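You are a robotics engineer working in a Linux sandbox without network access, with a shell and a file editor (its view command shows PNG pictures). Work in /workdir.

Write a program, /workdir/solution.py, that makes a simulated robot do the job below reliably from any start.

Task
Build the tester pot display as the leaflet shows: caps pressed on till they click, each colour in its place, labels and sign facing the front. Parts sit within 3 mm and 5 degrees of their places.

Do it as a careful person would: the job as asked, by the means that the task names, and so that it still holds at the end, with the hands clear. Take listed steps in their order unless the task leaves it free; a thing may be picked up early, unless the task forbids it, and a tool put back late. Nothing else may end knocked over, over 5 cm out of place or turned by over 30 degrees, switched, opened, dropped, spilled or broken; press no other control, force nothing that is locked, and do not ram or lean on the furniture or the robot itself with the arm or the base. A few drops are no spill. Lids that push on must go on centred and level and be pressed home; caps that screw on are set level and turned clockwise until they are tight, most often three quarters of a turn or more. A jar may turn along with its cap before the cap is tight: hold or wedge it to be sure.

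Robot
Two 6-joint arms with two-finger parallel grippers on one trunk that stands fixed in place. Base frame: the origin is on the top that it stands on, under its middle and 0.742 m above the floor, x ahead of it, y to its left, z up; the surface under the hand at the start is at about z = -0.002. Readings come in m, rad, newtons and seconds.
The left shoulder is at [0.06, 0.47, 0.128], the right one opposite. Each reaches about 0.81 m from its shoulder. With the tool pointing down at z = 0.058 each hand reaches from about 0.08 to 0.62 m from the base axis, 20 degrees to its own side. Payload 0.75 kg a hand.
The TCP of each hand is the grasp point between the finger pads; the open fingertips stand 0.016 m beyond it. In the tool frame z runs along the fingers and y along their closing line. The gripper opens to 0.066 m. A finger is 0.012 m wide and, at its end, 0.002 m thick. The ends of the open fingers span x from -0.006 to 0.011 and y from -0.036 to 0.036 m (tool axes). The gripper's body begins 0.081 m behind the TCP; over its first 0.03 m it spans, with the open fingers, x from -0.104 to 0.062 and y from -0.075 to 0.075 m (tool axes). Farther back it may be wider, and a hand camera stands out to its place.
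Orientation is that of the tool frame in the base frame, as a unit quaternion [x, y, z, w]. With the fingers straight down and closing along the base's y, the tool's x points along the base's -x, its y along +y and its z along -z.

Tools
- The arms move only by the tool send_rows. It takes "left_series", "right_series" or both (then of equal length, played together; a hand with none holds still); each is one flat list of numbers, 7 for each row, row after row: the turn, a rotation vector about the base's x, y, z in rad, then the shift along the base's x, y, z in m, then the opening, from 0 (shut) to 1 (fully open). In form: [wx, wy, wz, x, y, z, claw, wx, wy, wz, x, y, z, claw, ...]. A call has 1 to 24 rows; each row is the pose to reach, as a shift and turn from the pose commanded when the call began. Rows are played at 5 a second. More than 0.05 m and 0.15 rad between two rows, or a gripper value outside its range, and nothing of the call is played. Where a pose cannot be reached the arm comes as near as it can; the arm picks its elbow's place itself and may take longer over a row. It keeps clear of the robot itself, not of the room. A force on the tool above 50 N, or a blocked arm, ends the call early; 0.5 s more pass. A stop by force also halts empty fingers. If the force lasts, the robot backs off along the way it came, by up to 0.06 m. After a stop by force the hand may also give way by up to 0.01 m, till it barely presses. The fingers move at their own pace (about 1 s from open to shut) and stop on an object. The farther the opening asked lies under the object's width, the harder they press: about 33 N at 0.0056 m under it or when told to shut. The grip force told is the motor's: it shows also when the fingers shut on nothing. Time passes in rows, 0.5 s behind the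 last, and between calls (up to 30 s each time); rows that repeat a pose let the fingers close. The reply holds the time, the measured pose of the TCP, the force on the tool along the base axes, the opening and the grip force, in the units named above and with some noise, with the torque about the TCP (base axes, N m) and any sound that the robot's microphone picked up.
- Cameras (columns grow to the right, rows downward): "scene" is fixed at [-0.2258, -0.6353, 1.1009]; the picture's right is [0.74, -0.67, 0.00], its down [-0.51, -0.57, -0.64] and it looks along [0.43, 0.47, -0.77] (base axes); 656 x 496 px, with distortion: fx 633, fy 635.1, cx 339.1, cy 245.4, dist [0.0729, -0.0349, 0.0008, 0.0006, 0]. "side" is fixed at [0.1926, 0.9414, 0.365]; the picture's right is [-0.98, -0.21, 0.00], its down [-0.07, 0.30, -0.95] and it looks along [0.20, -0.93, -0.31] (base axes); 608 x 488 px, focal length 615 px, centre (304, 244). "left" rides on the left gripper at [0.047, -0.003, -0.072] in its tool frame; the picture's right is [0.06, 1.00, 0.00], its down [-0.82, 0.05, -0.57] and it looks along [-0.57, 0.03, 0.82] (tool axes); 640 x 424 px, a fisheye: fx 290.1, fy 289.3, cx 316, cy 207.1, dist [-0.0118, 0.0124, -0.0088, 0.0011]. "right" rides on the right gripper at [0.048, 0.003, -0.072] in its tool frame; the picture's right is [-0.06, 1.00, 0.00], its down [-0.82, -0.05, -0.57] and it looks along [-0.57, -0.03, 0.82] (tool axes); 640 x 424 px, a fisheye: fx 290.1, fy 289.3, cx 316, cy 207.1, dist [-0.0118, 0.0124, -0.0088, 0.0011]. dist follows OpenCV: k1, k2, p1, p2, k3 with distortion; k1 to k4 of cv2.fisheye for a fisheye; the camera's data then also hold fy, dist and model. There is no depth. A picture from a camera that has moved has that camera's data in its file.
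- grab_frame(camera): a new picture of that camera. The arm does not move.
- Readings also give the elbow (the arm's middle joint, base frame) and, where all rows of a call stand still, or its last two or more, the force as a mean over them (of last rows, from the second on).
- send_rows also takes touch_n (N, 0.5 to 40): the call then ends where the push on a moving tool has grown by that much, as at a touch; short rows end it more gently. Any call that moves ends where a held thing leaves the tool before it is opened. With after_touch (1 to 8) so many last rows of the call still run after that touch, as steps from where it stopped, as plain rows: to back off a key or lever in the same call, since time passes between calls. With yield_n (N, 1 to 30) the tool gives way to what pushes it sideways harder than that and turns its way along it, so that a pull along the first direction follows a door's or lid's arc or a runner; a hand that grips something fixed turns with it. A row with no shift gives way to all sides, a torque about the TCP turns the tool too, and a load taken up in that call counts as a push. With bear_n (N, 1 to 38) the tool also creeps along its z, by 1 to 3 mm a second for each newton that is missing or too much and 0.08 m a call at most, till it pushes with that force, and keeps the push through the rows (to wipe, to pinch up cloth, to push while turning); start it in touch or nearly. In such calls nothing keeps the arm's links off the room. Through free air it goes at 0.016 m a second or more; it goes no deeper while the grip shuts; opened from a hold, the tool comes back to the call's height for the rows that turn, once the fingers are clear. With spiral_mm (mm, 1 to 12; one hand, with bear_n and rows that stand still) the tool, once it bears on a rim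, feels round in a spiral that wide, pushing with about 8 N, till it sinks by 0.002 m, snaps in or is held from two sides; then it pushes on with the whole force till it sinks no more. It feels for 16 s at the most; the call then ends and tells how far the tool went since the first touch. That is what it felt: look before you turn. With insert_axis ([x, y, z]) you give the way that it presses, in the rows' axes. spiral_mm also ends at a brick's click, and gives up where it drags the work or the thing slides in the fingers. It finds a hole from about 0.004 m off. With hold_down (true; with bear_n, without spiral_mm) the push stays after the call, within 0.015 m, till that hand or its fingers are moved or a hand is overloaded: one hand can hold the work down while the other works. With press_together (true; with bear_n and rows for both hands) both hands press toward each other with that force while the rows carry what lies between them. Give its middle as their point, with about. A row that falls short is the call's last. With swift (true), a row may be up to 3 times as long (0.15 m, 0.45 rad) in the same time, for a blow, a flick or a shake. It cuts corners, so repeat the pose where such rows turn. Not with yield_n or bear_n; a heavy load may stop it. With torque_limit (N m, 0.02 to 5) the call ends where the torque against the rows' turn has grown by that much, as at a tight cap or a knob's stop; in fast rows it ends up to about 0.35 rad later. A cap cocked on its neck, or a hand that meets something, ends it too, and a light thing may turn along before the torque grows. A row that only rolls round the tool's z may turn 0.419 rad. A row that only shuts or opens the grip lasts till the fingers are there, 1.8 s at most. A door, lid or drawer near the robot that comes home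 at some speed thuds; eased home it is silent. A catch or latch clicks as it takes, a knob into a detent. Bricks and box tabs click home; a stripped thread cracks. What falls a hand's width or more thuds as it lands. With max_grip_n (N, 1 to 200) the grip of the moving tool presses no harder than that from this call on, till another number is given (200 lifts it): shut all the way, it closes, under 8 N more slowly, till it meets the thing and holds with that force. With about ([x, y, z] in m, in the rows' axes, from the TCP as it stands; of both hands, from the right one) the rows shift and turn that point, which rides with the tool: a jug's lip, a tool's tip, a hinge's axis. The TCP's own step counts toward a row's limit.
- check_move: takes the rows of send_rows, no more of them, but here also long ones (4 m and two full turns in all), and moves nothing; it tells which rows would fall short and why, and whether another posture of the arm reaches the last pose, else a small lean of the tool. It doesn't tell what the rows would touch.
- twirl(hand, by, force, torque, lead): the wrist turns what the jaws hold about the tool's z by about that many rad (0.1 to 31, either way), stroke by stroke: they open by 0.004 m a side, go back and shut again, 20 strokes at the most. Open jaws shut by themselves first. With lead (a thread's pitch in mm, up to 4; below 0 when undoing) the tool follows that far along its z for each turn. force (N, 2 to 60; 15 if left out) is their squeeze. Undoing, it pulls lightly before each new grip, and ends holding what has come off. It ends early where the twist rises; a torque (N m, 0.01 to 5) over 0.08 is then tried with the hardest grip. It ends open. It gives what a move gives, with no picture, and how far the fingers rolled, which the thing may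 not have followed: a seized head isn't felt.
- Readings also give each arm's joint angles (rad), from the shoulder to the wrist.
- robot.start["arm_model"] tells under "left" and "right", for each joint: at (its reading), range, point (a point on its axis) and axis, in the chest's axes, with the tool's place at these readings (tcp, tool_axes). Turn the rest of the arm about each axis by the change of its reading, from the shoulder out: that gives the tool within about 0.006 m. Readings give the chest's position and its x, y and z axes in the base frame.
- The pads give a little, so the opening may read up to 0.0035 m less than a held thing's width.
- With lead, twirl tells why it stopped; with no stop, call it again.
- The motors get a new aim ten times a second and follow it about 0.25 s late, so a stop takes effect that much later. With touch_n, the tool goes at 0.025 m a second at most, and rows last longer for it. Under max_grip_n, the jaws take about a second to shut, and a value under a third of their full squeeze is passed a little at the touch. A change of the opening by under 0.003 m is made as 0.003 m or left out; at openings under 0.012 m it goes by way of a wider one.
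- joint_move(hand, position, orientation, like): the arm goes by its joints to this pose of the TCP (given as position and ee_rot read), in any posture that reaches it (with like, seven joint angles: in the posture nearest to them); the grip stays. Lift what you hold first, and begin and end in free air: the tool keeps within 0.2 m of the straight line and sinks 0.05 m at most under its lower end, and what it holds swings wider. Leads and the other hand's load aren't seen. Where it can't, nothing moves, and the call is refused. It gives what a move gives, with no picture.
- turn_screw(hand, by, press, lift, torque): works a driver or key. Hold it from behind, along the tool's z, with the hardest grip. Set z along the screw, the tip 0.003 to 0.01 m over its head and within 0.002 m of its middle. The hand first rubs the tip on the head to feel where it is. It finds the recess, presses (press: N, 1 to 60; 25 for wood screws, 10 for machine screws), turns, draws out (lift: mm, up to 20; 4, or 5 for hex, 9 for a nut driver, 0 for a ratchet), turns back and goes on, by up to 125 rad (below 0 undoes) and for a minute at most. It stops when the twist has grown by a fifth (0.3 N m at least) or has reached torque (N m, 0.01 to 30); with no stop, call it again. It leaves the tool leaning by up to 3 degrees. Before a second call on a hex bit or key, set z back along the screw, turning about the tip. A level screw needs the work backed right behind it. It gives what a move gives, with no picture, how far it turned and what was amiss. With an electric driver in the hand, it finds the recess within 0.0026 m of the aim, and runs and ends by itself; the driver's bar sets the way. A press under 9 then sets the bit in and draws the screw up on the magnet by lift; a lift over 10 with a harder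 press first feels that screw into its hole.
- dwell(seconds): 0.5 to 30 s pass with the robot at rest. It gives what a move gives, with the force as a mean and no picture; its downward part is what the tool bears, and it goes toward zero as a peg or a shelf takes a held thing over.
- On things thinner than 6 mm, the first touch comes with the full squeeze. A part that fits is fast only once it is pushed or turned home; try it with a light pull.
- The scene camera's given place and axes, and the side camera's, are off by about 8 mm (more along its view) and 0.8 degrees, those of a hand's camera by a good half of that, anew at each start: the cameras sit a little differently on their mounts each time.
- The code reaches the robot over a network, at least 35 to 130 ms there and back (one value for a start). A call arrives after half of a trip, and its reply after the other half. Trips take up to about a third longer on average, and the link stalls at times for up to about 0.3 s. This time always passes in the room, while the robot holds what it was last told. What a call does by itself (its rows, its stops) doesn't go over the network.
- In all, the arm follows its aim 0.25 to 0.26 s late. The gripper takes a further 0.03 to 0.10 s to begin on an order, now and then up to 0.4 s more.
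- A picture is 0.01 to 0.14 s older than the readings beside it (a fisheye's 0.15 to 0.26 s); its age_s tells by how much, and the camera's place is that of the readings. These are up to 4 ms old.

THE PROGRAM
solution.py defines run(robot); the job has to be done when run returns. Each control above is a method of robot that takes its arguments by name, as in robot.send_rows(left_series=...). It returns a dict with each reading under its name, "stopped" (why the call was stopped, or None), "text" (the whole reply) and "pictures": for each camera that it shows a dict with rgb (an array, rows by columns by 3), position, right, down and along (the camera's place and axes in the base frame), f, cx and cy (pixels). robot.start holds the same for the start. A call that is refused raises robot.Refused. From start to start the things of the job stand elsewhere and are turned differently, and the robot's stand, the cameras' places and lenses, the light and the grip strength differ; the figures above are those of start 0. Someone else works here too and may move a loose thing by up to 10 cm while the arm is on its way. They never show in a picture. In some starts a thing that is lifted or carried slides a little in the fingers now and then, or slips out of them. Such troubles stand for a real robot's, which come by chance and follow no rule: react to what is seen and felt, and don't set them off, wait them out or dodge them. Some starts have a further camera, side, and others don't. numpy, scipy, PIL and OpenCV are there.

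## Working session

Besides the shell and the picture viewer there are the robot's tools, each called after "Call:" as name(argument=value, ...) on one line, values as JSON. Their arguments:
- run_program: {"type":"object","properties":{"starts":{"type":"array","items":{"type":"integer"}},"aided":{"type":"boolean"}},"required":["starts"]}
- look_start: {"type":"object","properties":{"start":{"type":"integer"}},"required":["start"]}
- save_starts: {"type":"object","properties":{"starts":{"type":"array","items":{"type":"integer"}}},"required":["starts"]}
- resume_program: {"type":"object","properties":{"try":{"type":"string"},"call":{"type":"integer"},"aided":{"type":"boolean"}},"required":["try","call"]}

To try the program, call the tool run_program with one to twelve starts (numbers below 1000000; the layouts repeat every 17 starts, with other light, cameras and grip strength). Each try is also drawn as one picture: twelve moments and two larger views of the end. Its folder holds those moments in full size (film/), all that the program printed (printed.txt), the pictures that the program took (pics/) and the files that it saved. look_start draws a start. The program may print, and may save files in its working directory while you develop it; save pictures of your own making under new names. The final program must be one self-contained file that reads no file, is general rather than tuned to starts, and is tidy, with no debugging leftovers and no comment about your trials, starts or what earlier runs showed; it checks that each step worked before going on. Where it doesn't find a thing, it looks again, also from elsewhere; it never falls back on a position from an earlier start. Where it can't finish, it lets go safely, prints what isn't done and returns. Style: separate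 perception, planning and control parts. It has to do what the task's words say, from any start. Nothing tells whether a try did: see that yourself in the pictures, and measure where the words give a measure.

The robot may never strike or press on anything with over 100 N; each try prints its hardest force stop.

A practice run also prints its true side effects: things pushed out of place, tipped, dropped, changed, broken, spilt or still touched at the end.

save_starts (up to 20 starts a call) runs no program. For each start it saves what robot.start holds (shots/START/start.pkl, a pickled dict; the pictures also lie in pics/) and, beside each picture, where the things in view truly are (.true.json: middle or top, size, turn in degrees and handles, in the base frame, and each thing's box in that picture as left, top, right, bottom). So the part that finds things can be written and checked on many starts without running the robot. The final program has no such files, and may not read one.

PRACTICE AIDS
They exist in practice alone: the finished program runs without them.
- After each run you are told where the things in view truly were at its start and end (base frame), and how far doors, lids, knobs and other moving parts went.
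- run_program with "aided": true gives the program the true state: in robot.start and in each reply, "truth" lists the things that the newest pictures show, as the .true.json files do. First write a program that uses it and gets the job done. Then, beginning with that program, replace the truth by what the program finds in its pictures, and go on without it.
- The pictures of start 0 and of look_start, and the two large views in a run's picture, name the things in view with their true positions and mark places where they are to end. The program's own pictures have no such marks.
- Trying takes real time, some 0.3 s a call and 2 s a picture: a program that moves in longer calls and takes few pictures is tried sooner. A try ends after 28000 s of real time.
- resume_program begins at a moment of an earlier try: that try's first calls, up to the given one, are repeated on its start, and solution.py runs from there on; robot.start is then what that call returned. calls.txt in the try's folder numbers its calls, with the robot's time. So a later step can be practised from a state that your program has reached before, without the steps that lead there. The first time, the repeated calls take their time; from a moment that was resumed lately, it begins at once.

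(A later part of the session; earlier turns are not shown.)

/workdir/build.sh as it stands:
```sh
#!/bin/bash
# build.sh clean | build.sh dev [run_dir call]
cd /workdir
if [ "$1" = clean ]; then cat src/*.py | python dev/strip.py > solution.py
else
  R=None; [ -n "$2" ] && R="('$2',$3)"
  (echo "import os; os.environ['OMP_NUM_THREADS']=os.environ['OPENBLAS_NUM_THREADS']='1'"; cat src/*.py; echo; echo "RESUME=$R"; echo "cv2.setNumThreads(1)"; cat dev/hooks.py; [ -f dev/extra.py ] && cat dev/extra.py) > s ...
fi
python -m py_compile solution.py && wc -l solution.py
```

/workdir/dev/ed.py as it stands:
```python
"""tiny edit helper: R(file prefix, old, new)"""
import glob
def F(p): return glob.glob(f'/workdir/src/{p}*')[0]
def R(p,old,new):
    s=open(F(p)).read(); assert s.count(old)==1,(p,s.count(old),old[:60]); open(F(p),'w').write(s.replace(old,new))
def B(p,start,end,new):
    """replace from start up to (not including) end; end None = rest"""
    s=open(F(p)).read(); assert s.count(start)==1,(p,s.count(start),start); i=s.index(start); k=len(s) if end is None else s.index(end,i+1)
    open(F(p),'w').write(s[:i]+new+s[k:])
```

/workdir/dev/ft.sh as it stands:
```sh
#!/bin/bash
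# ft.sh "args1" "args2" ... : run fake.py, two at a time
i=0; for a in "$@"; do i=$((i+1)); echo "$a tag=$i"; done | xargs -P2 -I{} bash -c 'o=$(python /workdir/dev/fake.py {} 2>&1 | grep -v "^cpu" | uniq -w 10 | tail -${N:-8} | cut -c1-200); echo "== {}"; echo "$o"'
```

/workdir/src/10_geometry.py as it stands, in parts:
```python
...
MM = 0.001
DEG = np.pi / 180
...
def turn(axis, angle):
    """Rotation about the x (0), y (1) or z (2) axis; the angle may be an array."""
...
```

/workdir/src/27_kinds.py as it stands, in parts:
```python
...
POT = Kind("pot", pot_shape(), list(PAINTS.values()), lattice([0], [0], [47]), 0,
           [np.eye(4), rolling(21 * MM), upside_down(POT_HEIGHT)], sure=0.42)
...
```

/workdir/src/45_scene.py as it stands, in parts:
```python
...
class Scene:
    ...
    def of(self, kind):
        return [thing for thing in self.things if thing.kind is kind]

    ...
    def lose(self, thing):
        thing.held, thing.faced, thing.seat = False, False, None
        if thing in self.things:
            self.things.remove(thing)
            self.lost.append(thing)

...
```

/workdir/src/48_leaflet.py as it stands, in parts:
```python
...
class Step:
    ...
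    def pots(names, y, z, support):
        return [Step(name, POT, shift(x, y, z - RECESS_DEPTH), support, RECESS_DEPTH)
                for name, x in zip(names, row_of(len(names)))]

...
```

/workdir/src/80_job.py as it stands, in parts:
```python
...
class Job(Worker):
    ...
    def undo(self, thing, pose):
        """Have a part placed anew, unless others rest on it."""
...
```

```bash
cd /workdir && cat src/60_arm.py
```

```text
# ======================================================================================
# Control: one arm
# ======================================================================================

class Arm:
    """Moves one arm along joint paths, making up for its calibration errors and joint friction."""

    ROWS_PER_CALL = 24
    LEAST_MOVES = np.array([0.8, 1, 1, 2, 2, 2]) / 1000
    COMPLIANCE = 1 / np.array([150, 250, 350, 50, 150, 50])

    def __init__(self, robot, side):
        self.robot, self.side = robot, side
        self.eye = Eye(robot.start, side)
        self.stated = self.eye.stated_linkage
        self.home = self.stated.solve(hand_pose(0.24, 0.5 * self.stated.sign, 0.25, 0.15 * self.stated.sign))
        self.held = self.hold = self.read_joints = self.gap = self.force = None
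        self.parked, self.opening, self.clicks = False, 1.0, 0
        self.overshoots = np.zeros((3, 6))
        self.note(robot.start)
        self.aim = self.read_joints

    # ---- what the arm reports

    def note(self, reading):
        self.read_joints = self.stated.solve(tool_reading(reading, self.side))
        self.gap = reading[self.side + "_finger_gap"]
        self.force = np.array(reading[self.side + "_contact_force"])
        self.clicks += any(sound in str(reading.get("heard")) for sound in ("snap", "click"))

    @property
    def linkage(self):
        return self.eye.linkage

    @property
    def joints(self):
        return self.read_joints + self.eye.offsets

    @property
    def tool(self):
        return self.linkage.tool(self.joints)

    def grips(self, thing):
        return -4.5 * MM < self.gap - GRIPS[thing.kind].width < 2 * MM and self.gap > 0.8 * MM

    def look(self, screens):
        """A picture, taken once the arm has come to rest."""
        self.note(self.robot.dwell(seconds=0.5))
        picture = self.robot.grab_frame(camera=self.side)["pictures"][self.side]
        self.eye.read_mount(picture, self.read_joints)
        view = self.eye.view(picture, self.gap, screens)
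        self.read_joints = view.read_joints
        return view

    # ---- commands

    def arrive(self, aim, reading):
        self.note(reading)
        trouble = reading["stopped"] or "out of reach" in reading["text"] and "a pose was out of reach"
        self.aim = self.read_joints if trouble else aim
        if self.held:
            self.held.pose = self.tool @ invert(self.hold)
        if trouble:
            raise Setback(f"the {self.side} arm was stopped: {trouble}")

    def play(self, aims):
        """Send joint aims as rows, with more rows wherever two lie too far apart for one."""
        steps = [self.aim]
        for aim in aims:
            step = to_twist(invert(self.stated.tool(steps[-1])) @ self.stated.tool(aim))
            count = int(max(np.linalg.norm(step[:3]) / 0.046, np.linalg.norm(step[3:]) / 0.14)) + 1
            steps.extend(np.linspace(steps[-1], aim, count + 1)[1:])
        for first in range(1, len(steps), self.ROWS_PER_CALL):
            chunk = np.array(steps[first:first + self.ROWS_PER_CALL])
            origin, tools = self.stated.tool(self.aim), self.stated.tool(chunk)
            turns = Rotation.from_matrix(tools[:, :3, :3] @ origin[:3, :3].T).as_rotvec()
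            rows = np.c_[turns, tools[:, :3, 3] - origin[:3, 3], np.full(len(chunk), self.opening)]
            try:
                self.arrive(chunk[-1], self.robot.send_rows(**{self.side + "_series": rows.ravel().tolist()}))
            except self.robot.Refused as refusal:
                raise Setback(f"a move of the {self.side} arm was refused: {refusal}") from None

    def jump(self, aim):
        """Give an aim close by. It is absolute, and so undoes the errors that rows, being relative, gather."""
        tool, (waist, shoulder, elbow, roll, pitch, spin) = self.stated.tool(aim), aim
        try:
            self.arrive(aim, self.robot.joint_move(hand=self.side, position=tool[:3, 3].tolist(),
                                                   orientation=Rotation.from_matrix(tool[:3, :3]).as_quat().tolist(),
                                                   like=[waist, shoulder, 0.0, elbow, roll, pitch, spin]))
        except self.robot.Refused as refusal:  #dev
            TRACE("REFUSED", refusal); self.play([aim])  #dev
        except self.robot.Refused:
            self.play([aim])

    def set_gap(self, gap):
        self.opening = float(np.clip(gap / FULL_GAP, 0, 1))
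        self.play([self.aim] * 3)

    # ---- friction

    def slack(self, joints):
        """Middle and half width of the band round its aim in which friction lets each joint rest."""
        load = self.linkage.weight_torques(joints)
        middle = np.array([0, 4 + 3.6 * load[1], 1.7 * load[2], 17 * load[3], 1 + 5 * load[4], 0])
        half = np.array([2.8, 10 + 1.6 * abs(load[1]), 2.3 * abs(load[2]), 1.9, 3.3, 2.8])
        return middle / 1000 + self.eye.offsets, half / 1000

    def aim_for(self, joints, ways):
        """The aim that takes each joint to its angle, coming up (1), down (-1) or staying (0)."""
        middle, half = self.slack(joints)
        overshoot = np.where(ways == 0, self.overshoots[1:].mean(0), self.overshoots[ways, np.arange(6)])
        return joints - middle + ways * half - overshoot

    def ways(self, move):
        return np.sign(move).astype(int) * (np.abs(move) > self.LEAST_MOVES)

    def relax(self):
        """Stay in place, and push on nothing."""
        self.jump(self.aim_for(self.joints, np.zeros(6, int)))

    # ---- long moves

    def pace(self, path, speed):
        """Postures, one for each row, that run along a joint path with a soft start and end."""
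        fine = np.vstack([np.linspace(a, b, 8, endpoint=False) for a, b in zip(path, path[1:])] + [path[-1]])
        tools = self.linkage.tool(fine)
        shifts = np.linalg.norm(np.diff(tools[:, :3, 3], axis=0), axis=1)
        turns = Rotation.from_matrix(tools[1:, :3, :3] @ np.swapaxes(tools[:-1, :3, :3], 1, 2)).magnitude()
        swings = np.abs(np.diff(fine, axis=0)).max(1)
        time = np.r_[0, np.cumsum(np.max([shifts * 5 / speed, turns / 0.125, swings / 0.2], 0) + 1e-9)]
        steps = np.r_[0.15, 0.4, np.ones(int(time[-1])), 0.45, 0.15]
        moments = np.cumsum(steps) / steps.sum() * time[-1]
        return np.stack([np.interp(moments, time, angles) for angles in fine.T], 1)

    def drive(self, postures):
        """Go through postures, each joint aiming ahead by its friction."""
        aims, last, ways = [], self.joints, np.zeros(6, int)
        for posture in postures:
            moving = self.ways(posture - last)
            last, ways = np.where(moving, posture, last), np.where(moving, moving, ways)
            aims.append(self.aim_for(last, ways))
        self.parked = False
        self.play(aims)
        if np.linalg.norm((self.linkage.tool(postures[-1]) - self.tool)[:3, 3]) > 25 * MM:
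            self.relax()
            raise Setback(f"the {self.side} arm did not get where it was sent")
        self.jump(aims[-1])

    def follow(self, vias, speed=0.2):
        """Go along straight lines of the joints, slowing down at each corner."""
        corners = [self.joints, *vias]
        if vias:
            self.drive([posture for leg in zip(corners, corners[1:]) for posture in self.pace(leg, speed)])

    def line_to(self, tool, speed=0.06):
        path = np.clip(self.linkage.solve(blend(self.tool, tool, 6)), Linkage.LOWEST - 0.1, Linkage.HIGHEST + 0.1)
        if np.abs(path - self.joints).max() > 1.2:
            raise Setback(f"the {self.side} arm cannot go straight from here")
        self.drive(self.pace([self.joints, *path], speed))

    # ---- short moves

    def creep(self, tool, points, free=True, level=None):
        """One short move that takes some points of the tool to their places, above all sideways.

        `level` is where the tool ought to be at its present height, if not right over its goal.
        In free air, what each joint then misses tells how far its friction differs from what was expected.
        """
        before, now = self.joints, self.tool
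        if level is None:
            level = shift(z=(carry(now, points) - carry(tool, points))[:, 2].mean()) @ tool
        jacobians = [self.linkage.jacobian(before, point) for point in points]
        slopes = np.vstack([jacobian[:3] for jacobian in jacobians] + [jacobians[0][3:], np.eye(6)])
        misses = np.r_[(carry(level, points) - carry(now, points)).ravel(), to_twist(level @ invert(now))[3:], np.zeros(6)]
        stride = max(0.004, 4 * np.abs(misses[:-9]).max())
        scales = np.r_[np.tile([0.4 * MM, 0.4 * MM, 1.5 * MM], len(points)), [0.008] * 3, [stride] * 6]
        move = np.linalg.lstsq(slopes / scales[:, None], misses / scales, rcond=None)[0]
        move += self.linkage.solve(tool) - self.linkage.solve(level)
        if np.abs(move).max() > 0.25:
            raise Setback(f"the {self.side} arm is too far from where it should be")
        ways = self.ways(move)
        self.jump(self.aim_for(before + move, ways))
        if free:
            self.overshoots[ways, np.arange(6)] += 0.35 * np.clip(self.joints - before - move, -0.005, 0.005)
            self.overshoots *= 0.95

    def bear_down(self, point, spot, most):
        """Press a point of the tool down on a spot, harder and harder, until something clicks; then ease off."""
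        aims, clicks, idle = [self.aim], self.clicks, self.force[2]
        while self.clicks == clicks and self.force[2] - idle < most and len(aims) < 20:
            miss = spot - carry(self.tool, point)
            if miss[2] > 4 * MM or np.linalg.norm(miss[:2]) > 5 * MM:
                break
            jacobian = self.linkage.jacobian(self.joints, point)
            step = -4.0 * jacobian[2] * self.COMPLIANCE
            step[[0, 3, 4]] += 0.7 * np.linalg.lstsq(jacobian[:2, [0, 3, 4]], miss[:2], rcond=0.05)[0]
            aims.append(self.aim + step)
            self.jump(aims[-1])
            TRACE("  bear", (carry(self.tool, point) - spot) / MM, self.force)  #dev
        for aim in aims[:-2:2][::-1]:
            self.jump(aim)
        return self.clicks > clicks
```

```bash
cd /workdir/dev && cat > e_.py <<'EOF'
from ed import *
R('80','''            self.tries[pot] += 1
            limit = (1.8 + 0.7 * self.tries[pot]) * DEG
''','''            limit = (2.5 + 0.7 * self.tries[pot]) * DEG
''')
R('80','''            if abs(turned) > limit:
                self.undo(pot, pot.pose @ turn(2, turned))
''','''            if abs(turned) > limit:
                self.tries[pot] += 1
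                self.undo(pot, pot.pose @ turn(2, turned))
''')
R('80','''        if pots and (step is None or step.kind is not POT):
            return self.check_labels, tuple(pots)
''','''        if pots and (step is None or step.kind is not POT and not self.tries[step]):
            return self.check_labels, tuple(pot for pot in pots if abs(pot.seat[2, 3] - pots[0].seat[2, 3]) < MM)
''')
R('80','''    def recover(self, setback):
''','''    def give_up_track(self, thing):
        """A thing that went astray may have knocked the pots that are in place, so they are checked anew."""
        self.scene.lose(thing)
        for pot in self.scene.of(POT):
            pot.checked = False

    def recover(self, setback):
''')
R('80','''            self.scene.lose(missing)
''','''            self.give_up_track(missing)
''')
R('80','''                    self.scene.lose(arm.held)
''','''                    self.give_up_track(arm.held)
''')
EOF
python e_.py && cd .. && sed -i 's/give_up_track/lose_track/g' src/80_job.py && ./build.sh dev && time N=5 dev/ft.sh "1 skip=4 stop=8 drop:short_post:1" "3 skip=9 stop=13 move:teal"
```

```text
2903 solution.py
== 3 skip=9 stop=13 move:teal tag=2
   !! ['move', 'teal']
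Setback: the teal is not where it was.
The display is built.
t 262 calls 222 seated 13/19 labels [-0.1  0.0  0.0 -0.3  0.0  0.0 -0.9] held []
== 1 skip=4 stop=8 drop:short_post:1 tag=1
   !! ['drop', 'short post', '1']
Setback: the right arm was stopped: the held thing left the tool.
Setback: no way was found to take the short post to its place.
Not done: red, orange, yellow, green, short post, short post, long shelf, cap.
t 77 calls 63 seated 4/19 labels [0.0 0.0 0.0 0.0] held []
real	0m22.809s
user	0m39.869s
sys	0m1.187s
```

```bash
cd /workdir && cat src/55_planner.py src/50_grips.py
```

```text
# ======================================================================================
# Planning: grasps, staging places, viewpoints and paths
# ======================================================================================

@dataclass
class Transfer:
    """Pick a thing with one arm and take it to its goal, to a staging place, or to the other hand."""
    side: str
    hold: np.ndarray
    cost: float
    stage: np.ndarray = None
    other_hold: np.ndarray = None


class Planner:
    BACK_OFF, RISE = 50 * MM, 35 * MM

    def __init__(self, scene, arms):
        self.scene, self.arms = scene, arms
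        self.random = np.random.default_rng(0)

    def obstacles(self, side, *without, right_now=False):
        """What an arm has to keep off. By the time it moves, the other arm is at home, unless that holds something."""
        other = self.arms[OTHER_SIDE[side]]
        solids = self.scene.solids(*without) + self.scene.clutter
        if other.held and other.held not in without:
            solids += other.held.solids
        return solids + arm_solids(other.linkage, other.joints if other.held or right_now else other.home)

    # ---- how good a posture is

    def strain(self, side, tools):
        """Joint angles for tool poses, and a cost that grows toward the arm's limits."""
        linkage = self.arms[side].linkage
        joints = linkage.solve(tools)
        room = np.minimum(joints - linkage.LOWEST, linkage.HIGHEST - joints)
        cost = (np.maximum(1 - room / [0.3, 0.3, 0.45, 0.3, 0.3, 0.3], 0) ** 2).sum(-1) + (joints[..., 3] / 2.2) ** 2
        return joints, np.where(linkage.allows(joints), cost, np.inf)

    def clearance(self, side, joints, gap, obstacles, load=None):
        """Least distance of the arm, with any load's points, from the obstacles, the table and the robot itself."""
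        linkage = self.arms[side].linkage
        upper, fore, tools = linkage.frames(joints)
        centres, radii = hand_balls(gap)
        fingers, hand = carry(tools, finger_points(gap)), carry(tools, centres)
        forearm = carry(fore, np.linspace(0, linkage.FOREARM, 8)[:, None] * UP)
        upper_arm = carry(upper, np.linspace(0.05, 0.3, 6)[:, None] * UP)
        bodies = [(fingers, 0.0), (hand, radii), (forearm, 33 * MM)]
        bodies += [] if load is None else [(carry(tools, load), 0.0)]
        room = [obstacles.clearances(*body) for body in bodies]
        room += [(points[..., 2] - radius).min(1) - self.scene.table + (4 * MM if points is fingers else 0)
                 for points, radius in bodies]
        wide = centres[:, 0] < -0.05
        for link, body, radius in ((forearm[:, :6], hand[:, wide], 36 * MM), (upper_arm, hand, 55 * MM)):
            room.append(np.linalg.norm(link[:, None] - body[:, :, None], axis=-1).min((1, 2)) - radius)
        rail_ends = carry(tools, lattice([0], (-58, 58), [-60]))
        room.append(np.linalg.norm(rail_ends - linkage.shoulder + 28 * MM * UP, axis=-1).min(1) - 146 * MM)
        room.append(np.linalg.norm(rail_ends[..., :2], axis=-1).min(1) - 95 * MM)
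        return np.min(room, 0)

    def hold_costs(self, side, thing, tools, gap, least=2.5 * MM):
        """Cost of each tool pose for taking or leaving a thing: with the way in, and the way up."""
        shape, tools = tools.shape[:-2], tools.reshape(-1, 4, 4)
        obstacles = self.obstacles(side, thing)
        ways = [tools, tools @ shift(z=-self.BACK_OFF / 2), shift(z=self.RISE) @ tools, tools @ shift(z=-self.BACK_OFF)]
        postures = [self.strain(side, way) for way in ways]
        costs = np.max([cost for _, cost in postures], 0) + (np.arccos(-tools[:, 2, 2].clip(-1, 1)) / (75 * DEG)) ** 2
        room = np.full(len(tools), np.inf)
        for joints, _ in postures:
            live = np.flatnonzero(np.isfinite(costs) & (room > least))
            room[live] = np.minimum(room[live], self.clearance(side, joints[live], gap, obstacles))
        costs += 2 * np.maximum(1 - room / (12 * MM), 0) ** 2
        return np.where(room > least, costs, np.inf).reshape(shape)

    # ---- getting a thing from where it is to where it belongs

    def seat_costs(self, side, thing, tools, least=2.5 * MM):
        """Cost of each tool pose for leaving a thing. Over the display, the hand's camera should see the base."""
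        base, eye = self.scene.base.pose, self.arms[side].eye
        marks = carry(invert(shift(z=self.RISE) @ tools.reshape(-1, 4, 4) @ eye.mount), carry(base, BASE.probes))
        seen = (sample(eye.disc, eye.lens.project(marks)) > 0).mean(-1).reshape(tools.shape[:-2])
        over_base = np.linalg.norm(tools[..., :2, 3] - base[:2, 3], axis=-1) < BASE.reach
        blindness = 5 * over_base * np.maximum(1 - 2 * seen, 0) ** 2
        stretch = 3 * np.isinf(self.strain(side, shift(z=50 * MM) @ tools)[1])
        return self.hold_costs(side, thing, tools, GRIPS[thing.kind].narrow_gap, least) + blindness + stretch

    def pick_costs(self, side, thing, tools):
        """For the open, narrow and tight gap: the cost of each tool pose for picking a thing up."""
        grips = GRIPS[thing.kind]
        return {gap: self.hold_costs(side, thing, tools, gap, least) + extra for gap, least, extra in
                ((grips.open_gap, 2.5 * MM, 0), (grips.narrow_gap, 2.5 * MM, 2), (grips.tight_gap, 0, 12))}

    def opening(self, side, thing, hold):
        """How far to open the fingers for a pick: less where the room is tight."""
        costs = self.pick_costs(side, thing, thing.pose @ hold)
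        return next((gap for gap in costs if np.isfinite(costs[gap])), min(costs))

    def transfer(self, thing, goal, shunned=()):
        """The best next pick for a thing, if there is any; `shunned` lists (side, tool pose) of picks that failed."""
        grips, starts, ends = GRIPS[thing.kind], {}, {}
        start = shift(z=0 if thing.upright else 2 * MM) @ thing.pose
        for side in self.arms:
            starts[side] = np.min([*self.pick_costs(side, thing, start @ grips.holds).values()], 0)
            starts[side] += grips.costs[:, None]
            for tool in (tool for failed_side, tool in shunned if failed_side == side):
                starts[side] += 3.0 * (np.abs(thing.pose @ grips.holds - tool).max((-1, -2)) < 0.3)
            ends[side] = self.seat_costs(side, thing, goal @ grips.settled(grips.holds)).min(1)
        blind = np.inf if thing.kind is POT and not thing.faced else 0
        plans = [self.choose(side, grips, starts[side] + ends[side][:, None] + blind) for side in self.arms]
        ends = {side: costs + grips.costs for side, costs in ends.items()}
        if min(plan.cost for plan in plans) > 4 and thing.kind not in (SIGN, ARCH):
            plans += self.stagings(thing, starts, ends)
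        if min(plan.cost for plan in plans) > {SIGN: 4, ARCH: 4, CAP: np.inf}.get(thing.kind, 9):
            plans += self.hand_overs(thing, starts, ends)
        if min(plan.cost for plan in plans) == np.inf and thing.kind.period == 0 and not thing.upright:
            ends = {side: np.where(grips.righting, np.minimum(costs, 6), np.inf) for side, costs in ends.items()}
            plans += self.stagings(thing, starts, ends, lying=True)
        plan = min(plans, key=lambda each: each.cost)
        return replace(plan, hold=invert(thing.pose) @ start @ plan.hold) if np.isfinite(plan.cost) else None

    @staticmethod
    def choose(side, grips, costs):
        return Transfer(side, grips.holds.reshape(-1, 4, 4)[costs.argmin()], costs.min())

    @staticmethod
    def best_rows(costs, count=24):
        return np.argsort(costs)[:min(count, np.isfinite(costs).sum())]

    def free_places(self, thing, lying=False, count=10):
        """Poses on the bare table, with room round them, as near as may be to both arms."""
        kind, spots = thing.kind, self.scene.bare_spots
        points = np.c_[spots, np.full(len(spots), self.scene.table + 12 * MM)]
        obstacles = self.scene.solids(thing) + self.scene.clutter
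        room = obstacles.distance(points)
        far = np.array([np.linalg.norm(spots - arm.linkage.shoulder[:2], axis=1) for arm in self.arms.values()])
        unwanted = np.maximum(far.max(0), 0.52) + np.maximum(0.3 - far.min(0), 0) - 2 * np.minimum(room, 0.07)
        unwanted[(room < 35 * MM) | (spots[:, 0] < 70 * MM)] = np.inf
        yaws = np.arange(0, 360 / (1 if lying else len(GRIPS[kind].symmetries)), 15 if kind.period else 24) * DEG
        places = []
        while len(places) < count and np.isfinite(unwanted.min(initial=np.inf)):
            spot = spots[unwanted.argmin()]
            unwanted[np.linalg.norm(spots - spot, axis=1) < 45 * MM] = np.inf
            poses = shift(*spot, self.scene.table) @ turn(2, yaws) @ kind.rests[lying]
            poses = poses[obstacles.clearances(carry(poses, kind.skin), 0.0) > 12 * MM]
            places += [poses] if len(poses) else []
        return np.concatenate(places) if places else np.zeros((0, 4, 4))

    def stagings(self, thing, starts, ends, lying=False):
        """Picks that set a thing on the table, where another grip or the other arm takes it on."""
        grips, places = GRIPS[thing.kind], self.free_places(thing, lying, 30 if lying else 10)
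        options = grips.holds[:, ::(len(grips.symmetries) + 1) // 2 if lying else 1]
        first, second = {}, np.full(len(places), 12.0 if not thing.upright else np.inf)
        for side in self.arms:
            rows = self.best_rows(starts[side].min(1))
            leaving = self.hold_costs(side, thing, places[:, None, None] @ options[rows], grips.narrow_gap)
            first[side] = rows, leaving.min(2) + starts[side].min(1)[rows]
            rows = self.best_rows(ends[side])
            taking = self.hold_costs(side, thing, places[:, None, None] @ options[rows], grips.open_gap)
            second = np.minimum(second, (taking.min(2) + ends[side][rows]).min(1, initial=np.inf))
        plans = []
        for side, (rows, costs) in first.items():
            costs = costs + second[:, None]
            if costs.size:
                place, row = np.unravel_index(costs.argmin(), costs.shape)
                hold = grips.holds[rows[row], starts[side][rows[row]].argmin()]
                plans.append(Transfer(side, hold, 2.5 + 0.7 * costs.min(), places[place]))
        return plans

    def place_aside(self, side):
        """A place for the thing that an arm holds: on the table, or else where it was taken from."""
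        arm, thing = self.arms[side], self.arms[side].held
        grips, places = GRIPS[thing.kind], np.r_[[thing.origin], self.free_places(thing)]
        costs = self.hold_costs(side, thing, places[:, None] @ grips.symmetries @ arm.hold, grips.narrow_gap, least=0)
        costs[0] += -20 if thing.kind is SIGN else 20
        if not np.isfinite(costs.min()):
            raise Setback(f"there is no place to put the {thing.name} aside")
        return places[costs.min(1).argmin()]

    def meeting_places(self, thing):
        """Poses in the air between the arms; for a thing that has to be turned over, also on its side."""
        pitches = (0,) if thing.upright else both_ways(0, 45, 90)
        x, y, z, yaw, pitch = combinations((0.2, 0.3), (-0.15, 0, 0.15), (0.2, 0.26), range(0, 360, 30), pitches)
        places = shift(x, y, z) @ turn(2, yaw * DEG) @ turn(1, pitch * DEG)
        places = places[self.scene.solids(thing).clearances(carry(places, thing.kind.skin), 0.0) > 25 * MM]
        return self.random.permutation(places)[:200]

    @staticmethod
    def hand_distances(first, second, gap):
        """How far apart two hands are, for each pair out of two lists of holds."""
        centres, radii = hand_balls(gap)
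        points = np.r_[centres, finger_points(gap)]
        radii = np.r_[radii + 5 * MM, np.full(len(points) - len(radii), 2 * MM)]
        return np.array([[(cdist(one, other) - radii - radii[:, None]).min() for other in carry(second, points)]
                         for one in carry(first, points)])

    def hand_overs(self, thing, starts, ends):
        """Picks that bring a thing to where the other hand can take it in the air."""
        grips, places, plans = GRIPS[thing.kind], self.meeting_places(thing), []
        options = grips.holds.reshape(-1, 4, 4)
        for giver, taker in itertools.permutations(self.arms):
            start, end = starts[giver].ravel(), np.repeat(ends[taker], len(grips.symmetries))
            given, taken = self.best_rows(start, 60), self.best_rows(end + self.random.random(len(end)), 60)
            if not len(given) or not len(taken) or not len(places):
                continue
            apart = self.hand_distances(options[given], options[taken], grips.width)
            giving, taking = (self.hold_costs(side, thing, places[:, None] @ options[rows], grips.open_gap) + costs[rows]
                              for side, rows, costs in ((giver, given, start), (taker, taken, end)))
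            costs = giving[:, :, None] + taking[:, None] + np.where(apart > 6 * MM, 20 * MM / np.abs(apart), np.inf)
            place, first, second = np.unravel_index(costs.argmin(), costs.shape)
            plans.append(Transfer(giver, options[given[first]], 3 + 0.7 * costs.min(), places[place],
                                  options[taken[second]]))
        return plans

    def placing(self, side, thing, hold, goal):
        """Of the poses that look like the goal, the one that this hold reaches best."""
        goals = goal @ GRIPS[thing.kind].symmetries
        costs = self.seat_costs(side, thing, goals @ hold, least=-MM)
        swing = np.abs(self.arms[side].linkage.solve(goals @ hold) - self.arms[side].joints).max(1)
        if not np.isfinite(costs.min()):
            raise Setback(f"the {thing.name} cannot be set down from this hold")
        return goals[(costs + 0.1 * swing).argmin()]

    def shoves(self, thing):
        """Level moves that take a hemmed-in thing into the open, each with its fingertip's start and its gain in room."""
        skin, obstacles = carry(thing.pose, thing.kind.skin), self.scene.solids(thing) + self.scene.clutter
        room, offsets = obstacles.distance(skin), skin - thing.middle
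        for way, length in itertools.product(turn(2, np.arange(0, 360, 15) * DEG)[:, :3, 0], (30 * MM, 60 * MM)):
            rooms = np.array([obstacles.distance(skin + run * way) for run in np.linspace(0, length, 7)])
            gain = rooms[-1].clip(0, 0.08).mean() - room.clip(0, 0.08).mean()
            if gain < 5 * MM or rooms.min() < np.clip(room.min(), -4 * MM, 3 * MM) - MM:
                continue
            if thing.kind in SHELVES.values() and thing.upright:
                recess = min(row_of(SHELF_SIZES[thing.name][0]), key=abs)
                tip = carry(thing.pose, [recess, 0, SHELF_THICKNESS - 4.5 * MM]) + 8 * MM * way
            else:
                in_line = np.abs(offsets @ np.cross(UP, way)) < 12 * MM
                tip = thing.middle + ((offsets[in_line] @ way).min() - 0.3 * np.ptp(skin[:, 2]) - 10 * MM) * way
                tip[2] = skin[:, 2].min() + 4 * MM
            yield tip, (length + 8 * MM) * way, gain

    def shoving(self, thing):
        """The arm, and the first and last pose of its shut fingers, for pushing a thing to where it can be picked."""
        yaw, tilt = combinations(range(0, 360, 30), both_ways(0, 15, 30)) * DEG
        hands, options = hand_pose(0, 0, 0, yaw, tilt) @ shift(*-FINGERTIP), []
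        for (tip, move, gain), side in itertools.product(self.shoves(thing), self.arms):
            tools = shift(*(tip + np.outer([0, 0.5, 1], move)).T)[:, None] @ hands
            costs = self.hold_costs(side, thing, tools, 0.0).max(0) - gain / (5 * MM)
            if thing.kind not in SHELVES.values():
                costs[thing.solids.clearances(carry(tools[0], finger_points(0)), 0.0) < MM] = np.inf
            options.append((costs.min(), side, *tools[::2, costs.argmin()]))
        cost, *plan = min(options, key=lambda option: option[0], default=[np.inf])
        if np.isinf(cost) or thing.kind is SIGN:
            raise Setback(f"no way was found to take the {thing.name} to its place")
        return plan

    def pressing(self, cap):
        """The arm, the tool's pose on a cap and the point of the shut fingertips with which to press it."""
        way, tilt = combinations(range(0, 360, 15), both_ways(0, 10, 20, 30, 42)) * DEG
        tips = FINGERTIP + np.outer(np.sign(tilt), [3.9 * MM, 0, 0])
        holds = shift(z=CAP_HEIGHT) @ turn(2, way) @ turn(1, -tilt) @ DOWNWARD @ shift(*-tips.T)
        costs = {side: self.hold_costs(side, cap, cap.pose @ holds, 0.0) + (tilt / (30 * DEG)) ** 2 + 0.3 * arm.parked
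                 + 0.1 * np.abs(arm.linkage.solve(cap.pose @ holds) - arm.joints).max(1) for side, arm in self.arms.items()}
        side = min(costs, key=lambda each: costs[each].min())
        if not np.isfinite(costs[side].min()):
            raise Setback("the cap cannot be reached for pressing")
        return side, holds[costs[side].argmin()], tips[costs[side].argmin()]

    # ---- looking

    def viewpoint(self, points, distance, normals=None, earlier=(), without=()):
        """An arm and a posture from which its camera sees most of some points, from a new direction."""
        target, options = points.mean(0), []
        way, tilt, reach = combinations(range(0, 360, 15), (0, 18, 36, 52), (1, 1.3, 1.7))
        busy = sum((arm_solids(arm.linkage, arm.joints) for arm in self.arms.values() if arm.held), Solids())
        hiding = self.scene.solids(*without) + busy
        unseen = box([0, -1, -1], [1, 1, max((thing.kind.height for thing in self.scene.lost), default=-0.1)])
        for side in [side for side, arm in self.arms.items() if not arm.held]:
            arm = self.arms[side]
            sight = arm.eye.mount[:3, 3] + distance * reach[:, None] * [-np.sin(17 * DEG), 0, np.cos(17 * DEG)]
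            tools = shift(*target) @ turn(2, way * DEG) @ turn(1, -tilt * DEG) @ DOWNWARD @ shift(*-sight.T)
            joints, costs = self.strain(side, tools)
            costs += 1.5 * (reach - 1) + ((tilt - 22) / 45) ** 2 + 0.15 * np.abs(joints - arm.joints).max(1)
            costs += 0.6 * arm.parked
            cameras = tools @ arm.eye.mount
            eyes, pixels = cameras[:, :3, 3], arm.eye.lens.project(carry(invert(cameras), points))
            framed = sample(arm.eye.clear_of_fingers(FULL_GAP), pixels) / 255
            for view in earlier:
                costs += 3 * np.maximum(unit(eyes - target) @ unit(view.eye - target) - 0.6, 0) / 0.4
            live, obstacles = self.best_rows(costs, 120), self.obstacles(side) + unseen + busy.at(shift(z=-45 * MM))
            for index in live[self.clearance(side, joints[live], FULL_GAP, obstacles) > 18 * MM]:
                seen = ~hiding.hide(eyes[index], points) * framed[index]
                if normals is not None:
                    seen *= np.clip(2 * (unit(eyes[index] - points) * normals).sum(1) - 0.2, 0, 1)
                options.append((costs[index] + 5 * (1 - seen.mean()), side, joints[index]))
        if not options:
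            raise Setback("no camera can be brought near that place")
        return min(options, key=lambda option: option[0])[1:]

    # ---- moving

    def raised(self, side, joints, height):
        linkage = self.arms[side].linkage
        lifted = linkage.solve(shift(z=height) @ linkage.tool(joints))
        return lifted if linkage.allows(lifted) else joints + np.array([0, -2.5, 1, 0, 0.5, 0]) * height

    def path(self, side, goal, gap):
        """Postures to go through, in straight lines of the joints, from where an arm is to a goal."""
        arm, obstacles = self.arms[side], self.obstacles(side, right_now=True)
        load = carry(invert(arm.hold), arm.held.kind.skin) if arm.held else None
        start, heights = arm.joints, (0, 0.04, 0.09, 0.15, 0.22)
        ends = self.clearance(side, np.array([start, goal]), gap, obstacles, load)
        routes = [[self.raised(side, end, height) for end, height in ((start, first), (goal, second)) if height]
                  for first, second in itertools.product(heights, heights)]
        for count in range(150):
            first, second = (self.raised(side, end, self.random.choice(heights)) for end in (start, goal))
            middle = first + self.random.random(6) * (second - first) + self.random.normal([0, -0.3, 0, 0, 0, 0], 0.35)
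            routes.append([first, middle, second])
        routes = [np.array([start, *vias, goal]) for vias in routes if all(arm.linkage.allows(via) for via in vias)]
        weights = np.array([1, 1, 1, 0.5, 0.5, 0.4])
        routes.sort(key=lambda each: (np.abs(np.diff(each, axis=0) * weights).max(1) + 0.3).sum())
        for berth, route in itertools.product((22 * MM, 9 * MM), routes):
            joints = np.vstack([np.linspace(a, b, int(np.abs((b - a) * weights).max() / 0.025) + 2)
                                for a, b in zip(route, route[1:])])
            steps = np.abs(np.diff(joints, axis=0) * weights).max(1) * 0.4
            run = np.r_[0, np.cumsum(steps)]
            margin = (np.minimum(ends[0] + 0.12 * run, ends[1] + 0.12 * (run[-1] - run)) - 2 * MM).clip(None, berth)
            if all((self.clearance(side, joints[part], gap, obstacles, load) >= margin[part]).all()
                   for part in (slice(0, None, 5), slice(None))):
                return [via for before, via in zip(route, route[1:]) if np.abs(via - before).max() > 1e-3]
        raise Setback(f"no clear way was found for the {side} arm")


# ======================================================================================
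# Planning: the hand's room and the ways to hold each kind of thing
# ======================================================================================

def finger_points(gap):
    """Points on the edges of both fingers, in the tool frame."""
    depth = np.array([16.4, 10, 3, -5, -14, -24, -35])
    back = 14 - depth
    inner, outer = np.maximum(0.1 * back + 0.2, 0), np.maximum(2.7 + 0.44 * back, 2)
    near, far = 8.9 + 0.2 * back, -2.2 - 0.36 * back
    points = np.vstack([np.c_[x, y, depth] for x in (near, far) for y in (inner, outer)]
                       + [np.c_[(near + far) / 2, outer, depth]]) * MM + [0, gap / 2, 0]
    return np.r_[points, points * [1, -1, 1]]


def hand_balls(gap):
    """Centres and radii of balls that cover the rest of the hand, in the tool frame."""
    half = gap / 2 / MM
    pairs = [(14, half + 19, -52, 17), (-12, half + 19, -50, 15), (-20, half + 22, -70, 17), (8, half + 26, -74, 16),
             (-12, 58, -98, 19), (12, 58, -98, 19), (0, 24, -101, 21), (-92, 11, -103, 19), (-66, 11, -103, 20),
             (-84, 8, -130, 21), (0, 28, -135, 28), (48, 6, -86, 16)]
    balls = np.array([(x, side * y, z, radius) for x, y, z, radius in pairs for side in (-1, 1)]
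                     + [(0, 0, -101, 21), (-36, 0, -112, 26), (28, 0, -108, 22), (0, 0, -170, 34)]) * MM
    return balls[:, :3], balls[:, 3]


class Grips:
    """The holds on a kind that keep the hand's body off it. Each row has those that its symmetry makes alike."""

    def __init__(self, kind, width, alike, options):
        self.kind, self.width = kind, width
        self.open_gap, self.narrow_gap, self.tight_gap = (min(width + room * MM, FULL_GAP) for room in (18, 10, 4))
        self.symmetries = turn(2, np.arange(alike) * 2 * np.pi / alike)
        poses, costs = (np.array(column) for column in zip(*options))
        centres, radii = hand_balls(width)
        clear = kind.shape.solids.clearances(carry(poses, centres), radii) > 3 * MM
        self.holds, self.costs = self.symmetries @ poses[clear, None], costs[clear]

    @property
    def righting(self):
        """Which rows can take a round thing that lies on its side, and stand it up."""
        lying = self.kind.rests[1] @ self.holds
        from_above = (np.abs(lying[..., 2, 1]) < 0.05) & (lying[..., 2, 2] < -0.6) & (self.holds[..., 2, 2] < -0.5)
        return from_above.any(1)

    def settled(self, hold):
        """A hold as it is once the thing is lifted: the thin sign lies flat between the pads."""
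        if self.kind is not SIGN:
            return hold
        pads = hold @ shift(*PADS) * [[1, 0, 1, 1], [0, 1, 0, 0], [1, 0, 1, 1], [0, 0, 0, 1]]
        across, along = unit(pads[..., :3, 1]), unit(pads[..., :3, 2])
        pads[..., :3, :3] = np.stack([np.cross(across, along), across, along], -1)
        return pads @ shift(*-PADS)


def holds(spots, tilts, ways=(0,), slants=(0,)):
    """Tool poses in a thing's frame, each with a cost, for spots (x, z, cost) in millimetres and angles in degrees."""
    spots = [(side * x, z, cost) for x, z, cost in spots for side in ((-1, 1) if x else (1,))]
    return [(shift(x * MM, 0, z * MM) @ turn(2, way * DEG) @ turn(1, -tilt * DEG) @ turn(0, slant * DEG)
             @ DOWNWARD @ shift(*-PADS), cost + min((tilt / 70) ** 2, 2) + 0.6 * abs(slant))
            for (x, z, cost), tilt, way, slant in itertools.product(spots, tilts, ways, slants)]


def both_ways(*values):
    return sorted({sign * value for value in values for sign in (-1, 1)})


ABOVE, ASIDE, BELOW = both_ways(0, 10, 20, 30, 42, 55), both_ways(70, 90, 110) + [-125, 145], [-160, 160, 180]
GRIPS = {grips.kind: grips for grips in (
    Grips(POT, 42 * MM, 1, holds([(0, 45, 0)], ABOVE + ASIDE, range(0, 360, 12))
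          + holds([(0, 10, 1)], ASIDE + BELOW, range(0, 360, 45))),
    Grips(CAP, 2 * CAP_RADIUS, 30, holds([(0, 12.5, 0)], ABOVE) + holds([(0, 9, 0)], ASIDE)),
    Grips(ARCH, ARCH_WIDTH, 2, holds([(0, 74, 0), (25, 74, 0.8), (50, 74, 2.5)], ABOVE + both_ways(70))
          + holds([(73, 15, 5), (73, 42, 5)], both_ways(70, 90, 110), [90])),
    Grips(SIGN, SIGN_SIZE[1], 1, holds([(0, 57, 0), (30, 57, 0.5), (60, 57, 1.5)], ABOVE + both_ways(70, 90),
                                       (0, 180), both_ways(0, 4, 8))),
    *(Grips(kind, SHELF_WIDTH, 2, holds([(0, 11, 0), (20, 11, 1.2), (40, 11, 4)], ABOVE)
            + holds([(20, 1, 0), (40, 1, 1)], BELOW)) for kind in SHELVES.values()),
    *(Grips(POSTS[name], 2 * POST_RADIUS, 30, holds([(0, top / MM - 8, 0), (0, top / MM - 18, 0.2)], ABOVE + ASIDE)
            + holds([(0, 8, 0.3), (0, 0.45 * top / MM, 0.3)], ASIDE))
      for name, (top, _) in POST_SIZES.items()))}
```

```bash
cd /workdir && grep -n "drop" dev/fake.py | head -20; cat dev/why.py; ls /tmp/fake* 2>/dev/null | head
```

```text
1:"""Offline stand-in: python fake.py LAYOUT [skip=N] [stop=N] [drop:name:rest] [move:name] [base:N] [slide:name] [spin:name]"""
88:            if k:=r.trouble('drop',t.name):
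from rep import *
run,name=sys.argv[1:3]; j=snap(run,steps(run)[-1],'step'); P=j.planner
st=next(s for s in j.steps if s not in j.placed); t=j.part_for(st); g=GRIPS[t.kind]
print(t.name,t.middle/MM,lean(t.pose)/DEG,'near',sorted((round(o.solids.distance(carry(t.pose,t.kind.skin)).min()/MM),o.name) for o in j.scene.things if o is not t)[:4],'fix',j.scene.fixtures.distance(t.middle[None])/MM,'clutter',j.scene.clutter.distance(t.middle[None])/MM)
for side in j.arms:
    T=(shift(z=.002)@t.pose@g.holds).reshape(-1,4,4); q,c=P.strain(side,T); ok=np.isfinite(c)
    cl=P.clearance(side,q[ok],g.narrow_gap,P.obstacles(side,t)) if ok.any() else np.zeros(1)
    print(side,'reach',ok.sum(),'best clearance',np.sort(cl)[-5:]/MM,'starts',np.isfinite(P.hold_costs(side,t,T,g.narrow_gap)).sum())
```

```bash
cd /workdir && sed -n 60,135p dev/fake.py
```

```text
            T=a['L'].tool(a['q']); o.update({h+'_position':T[:3,3].round(4),h+'_ee_rot':Rotation.from_matrix(T[:3,:3]).as_quat().round(3),h+'_finger_gap':a['gap'],h+'_contact_force':[0,0,0]})
        return o
    def trouble(r,what,name):
        t=next((t for t in TR if t[0]==what and t[1]==name),None)
        if t: TR.remove(t); print('   !!',t)
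        return t
    def free(r,t,pose,c,rad):
        O=sum((w.solids for w in W if w is not t and not (t is base and w.seat is not None)),FIX+robot_solids(TAB))
        for i in range(3000):
            p=shift(*(c+rad*(1+i/1500)*unit(rng.normal(size=2))*rng.uniform(.3,1)-carry(pose,t.kind.middle)[:2]))@pose
            if O.distance(carry(p,t.kind.skin)).min()>.006: return p
        return t.pose
    def go(r,h,aim):
        a=r.A[h]; L=a['L']; g=L.weight_torques(aim); mid=np.array([0,4+3.6*g[1],1.7*g[2],17*g[3],1+5*g[4],0])/1e3; half=np.array([2.8,10+1.6*abs(g[1]),2.3*abs(g[2]),1.9,3.3,2.8])/1e3
        a['aim']=aim; a['q']=np.clip(a['q'],aim+mid-half,aim+mid+half)+rng.normal(0,3e-4,6); T=L.tool(a['q']); t=a['held']; r.t+=.2
        if t: t.pose=T@a['rel']
        for w in W:
            if np.linalg.norm(w.middle-T[:3,3])<.35 and not w.held:
                cs,rs=hand_balls(a['gap']); dd=min(w.solids.distance(carry(T,finger_points(a['gap']))).min(),(w.solids.distance(carry(T,cs))-rs).min())
                if dd<-.002 and not(w.kind is CAP and a['gap']<.001): print('   !! HIT',r.n,h,w.name,round(dd*1e3,1))
                if np.linalg.norm(w.middle-T[:3,3])<.09 and r.trouble('move',w.name): w.pose=r.free(w,w.pose@turn(2,rng.normal(0,.4)),w.middle[:2],.1)
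        if t and np.linalg.norm(T[:3,3]-a['at'])>.1:
            if r.trouble('slide',t.name): a['rel']=shift(.002,0,.003)@turn(1,.1)@a['rel']
            if r.trouble('spin',t.name): a['rel']=a['rel']@turn(2,.15)
            if r.trouble('base',t.name):
                base.pose=r.free(base,base.pose@turn(2,rng.normal(0,.15)),base.middle[:2],.08)
                for w in W:
                    if w.seat is not None: w.pose=base.pose@w.seat
            if k:=r.trouble('drop',t.name):
                t.pose=r.free(t,shift(z=TAB)@turn(2,rng.uniform(0,7))@t.kind.rests[int(k[2])],T[:2,3],.06); t.held=False; a['held']=None; a['gap']=0.; return 'the held thing left the tool'
    def grip(r,h,g):
        a=r.A[h]; T=a['L'].tool(a['q']); t=a['held']
        if t and g>a['gap']+.002:
            a['held']=None; a['gap']=g
            if all(b['held'] is not t for b in r.A.values()):
                t.held=False; st=min((x for x in STEPS if x.kind is t.kind),key=lambda x:np.linalg.norm((base.pose@x.seat-t.pose)[:3,3])); e=invert(base.pose@st.seat)@t.pose
                if np.linalg.norm(e[:3,3])<.004: t.seat=st.seat@turn(2,heading(e) if t.kind.period==0 else np.round(heading(e)/np.pi)*np.pi); t.pose=base.pose@t.seat
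                else:
                    print('   released',t.name,'at',t.pose[:3,3]*1e3,'lean %.0f'%(lean(t.pose)/DEG))
                    if t.upright: t.pose=shift(*t.pose[:2,3],TAB)@turn(2,heading(t.pose))
        elif not t:
            for w in W:
                if w.kind in GRIPS and g<a['gap']:
                    ys=np.arange(-33,33.1,.25)*1e-3; ins=w.solids.distance(carry(T,np.c_[0*ys+.003,ys,0*ys+.011]))<=0
                    if ins.any() and np.ptp(ys[ins])>g and np.ptp(ys[ins])<a['gap']+.001:
                        a.update(held=w,gap=np.ptp(ys[ins])-.001,rel=shift(y=-ys[ins].mean())@invert(T)@w.pose,at=T[:3,3]); w.held=True; w.seat=None; return
            a['gap']=g
    def send_rows(r,**k):
        h='left' if 'left_series' in k else 'right'; rows=np.reshape(k[h+'_series'],(-1,7)); a=r.A[h]; O=a['L'].tool(a['aim']); last=O
        assert 1<=len(rows)<=24 and np.isfinite(rows).all()
        for w in rows:
            T=make_pose(Rotation.from_rotvec(w[:3]).as_matrix()@O[:3,:3],O[:3,3]+w[3:6]); e=to_twist(invert(last)@T); last=T
            assert np.linalg.norm(e[:3])<=.05 and np.linalg.norm(e[3:])<=.15 and 0<=w[6]<=1,e
            st=r.go(h,a['L'].solve(T))
            if st: a['aim']=a['q']; return r.read(st)
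            r.grip(h,w[6]*.066)
        r.t+=.6; return r.read()
    def joint_move(r,hand,position,orientation,like):
        a=r.A[hand]; st=r.go(hand,a['L'].solve(make_pose(Rotation.from_quat(orientation).as_matrix(),position))); r.t+=.6; heard=None
        for w in W:
            if w.kind is CAP and a['gap']<.001 and w.checked and w.solids.distance(carry(a['L'].tool(a['q']),finger_points(0))).min()<-.003: heard='snap'; w.checked=False
        return r.read(st,heard)
    def dwell(r,seconds): r.t+=seconds; return r.read()
    def grab_frame(r,camera):
        a=r.A[camera]; C=a['L'].tool(a['q'])@a['M']; im=render(a['lens'],C); key=camera,round(a['gap'],4); r.n+=1
        if key not in r.masks: r.masks[key]=np.any([a['lens'].covered(carry(invert(a['M']),x),0) for x in finger_hulls(a['gap'])],0)
        im[r.masks[key]]=30
        if r.n<205: im[:14,280:360]=215
        P=dict({k:v for k,v in ST['pictures'][camera].items() if k in('f','fy','cx','cy','dist')},position=C[:3,3].tolist(),right=C[:3,0].tolist(),down=C[:3,1].tolist(),along=C[:3,2].tolist())
        json.dump(P,open('pics/%03d_%s.json'%(r.n,camera),'w'),default=list); cv2.imwrite('pics/%03d_%s.png'%(r.n,camera),im[...,::-1])
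        return dict(pictures={camera:dict(P,rgb=im)},text='')
_survey=Job.survey
def survey(j):
    if 'skip' not in OPT: j.steps=j.steps[:int(OPT.get('stop',99))]; j.reviewed='stop' in OPT; return _survey(j)
    for a in j.arms.values(): a.relax(); j.leave(a); a.eye.white[:]=215; a.eye.table=np.array([.82,.62,.52])
    sc=j.scene; sc.set_base(base.pose.copy()); sc.fixtures+=FIX; sc.clutter=Solids(**c['clutter']); sc.bare_spots=c['bare']
```

```bash
cd /workdir && sed -n 1,20p dev/fake.py | cut -c1-220; sed -n 135,170p dev/fake.py | cut -c1-220; ls runs | grep -i fake | head; ls /tmp | head -30
```

```text
"""Offline stand-in: python fake.py LAYOUT [skip=N] [stop=N] [drop:name:rest] [move:name] [base:N] [slide:name] [spin:name]"""
import sys,os,json,pickle,time
os.environ['OMP_NUM_THREADS']=os.environ['OPENBLAS_NUM_THREADS']='1'
s=int(sys.argv[1]); OPT=dict(a.split('=') for a in sys.argv[2:] if '=' in a); TR=[a.replace('_',' ').split(':') for a in sys.argv[2:] if ':' in a]
d='/workdir/runs/fake%s'%OPT.get('tag',''); os.system(f'rm -rf {d}'); os.makedirs(d+'/pics'); os.chdir(d)
exec(compile(open('/workdir/solution.py').read(),'/workdir/solution.py','exec'))
K={k.name:k for k in [BASE,POT,CAP,ARCH,SIGN,RACK,CUP,LEAFLET,*POSTS.values(),*SHELVES.values()]}
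rng=np.random.default_rng(int(OPT.get('seed',0)))
c=pickle.load(open(f'/workdir/data/scene{s}.pkl','rb')); TAB=c['table']; ST=pickle.load(open(f'/workdir/shots/{s}/start.pkl','rb'))
def flat(k,p): return p if k=='leaflet' else shift(*p[:2,3],TAB+Scene.RAISED.get(K[k],0))@turn(2,heading(p))
W=[Thing(K[k],flat(k,p),n) for k,p,n,f in c['things'] if k=='leaflet' or lean(p)<.3]; base=W[0]; STEPS=leaflet_steps()
for t in pickle.load(open(f'/workdir/data/survey{s}.pkl','rb'))['start']['truth']:
    m=next(v for v in t.values() if isinstance(v,list) and len(v)==3)
    if t['name']=='short post' and all(np.hypot(*(w.pose[:2,3]-m[:2]))>.02 for w in W): W.append(Thing(K['short post'],shift(*m[:2],TAB) if not t['tilt'] else shift(.2566,-.3736,TAB+.0214)@turn(2,1.9)@turn(1,71*DEG)@shif
FIX=sum((Scene.STANDS[t.kind].at(t.pose) for t in W if t.kind in Scene.STANDS),Solids())
def paint(t,p):
    k=t.kind; col=np.tile(PAINTS.get(t.name,k.colours[0]),(len(p),1)); x,y,z=p.T; top=z>k.height-3e-4
    def hole(cx,cy,r,f): col[top&(np.hypot(x-cx,y-cy)<r)]*=f
    if k is POT: col[(np.abs(np.arctan2(x,-y))<LABEL_ANGLE)&(z>.009)&(z<.036)]=CREAM
    if k is BASE:
    sc=j.scene; sc.set_base(base.pose.copy()); sc.fixtures+=FIX; sc.clutter=Solids(**c['clutter']); sc.bare_spots=c['bare']
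    for w in W[1:]: sc.things.append(Thing(w.kind,w.pose.copy(),w.name,w.kind is POT))
    sc.fence_in(sc.of(LEAFLET))
    for st in j.steps[:int(OPT['skip'])]:
        i=next(i for i,w in enumerate(W) if w.name==st.name and w.seat is None)
        for t in(W[i],sc.things[i]): t.seat=st.seat; t.pose=base.pose@st.seat
        j.placed[st]=sc.things[i]
    j.steps=j.steps[:int(OPT.get('stop',99))]; j.reviewed='stop' in OPT
Job.survey=survey
R=Robot()
if 'plan' in OPT:
    OPT['skip']=0; j=Job(R); j.survey(); out=[]; t0=time.time()
    for st in j.steps:
        t=j.part_for(st)
        try:
            p=j.planner.transfer(t,base.pose@st.seat); h=p.hold if p.other_hold is None else p.other_hold
            if p.cost>2: out.append('%s %s %.1f %s%.0f'%(st.name,p.side[0],p.cost,'' if p.stage is None else 'STAGE ' if p.other_hold is None else 'AIR ',np.arctan2(-h[2,0],-h[2,2])/DEG))
        except Setback as e: out.append('%s NOWAY'%st.name)
        t.seat=st.seat; t.pose=base.pose@st.seat
    print('%.0fs'%(time.time()-t0),' | '.join(out)); sys.exit()
run(R)
print('t %.0f calls %d seated %d/19'%(R.t,R.n,sum(w.seat is not None for w in W)),'labels',np.round([heading(w.seat)/DEG for w in W if w.kind is POT and w.seat is not None],1),'held',[a['held'].name for a in R.A.values()
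fake
fake1
fake10
fake11
fake12
fake13
fake14
fake15
fake16
fake17
a.txt
b.txt
bash_jobs.1000
bash_tool_c7e7b2fb-0743-4c55-94d5-25f7229c57e6
e.py
e1.py
extra.py
line_io_timeout_responses
src_before_cem
t.py
```

```bash
cd /workdir/dev && cat ../runs/fake1/trace.txt | cut -c1-200 | grep -v "^ *[0-9]* *[0-9.]* *$" | tail -12; python why.py fake1 x
```

```text
48 62s SETBACK no way was found to take the short post to its place
50 64s snapshot cpu 14
50 64s SETBACK no way was found to take the short post to its place
52 66s snapshot cpu 16
52 66s SETBACK no way was found to take the short post to its place
54 67s snapshot cpu 17
54 67s SETBACK no way was found to take the short post to its place
56 69s snapshot cpu 19
56 69s SETBACK no way was found to take the short post to its place
58 70s snapshot cpu 20
58 70s SETBACK no way was found to take the short post to its place
60 72s snapshot cpu 22
short post [ 375.85 -427.26    8.64] 90.79746314124452 near [(11, 'rack'), (21, 'cup'), (29, 'long post'), (45, 'cup')] fix [167.17] clutter [103.46]
left reach 0 best clearance [0.] starts 0
right reach 959 best clearance [-3.11 -2.03 -1.9  -1.87 -1.73] starts 0
```

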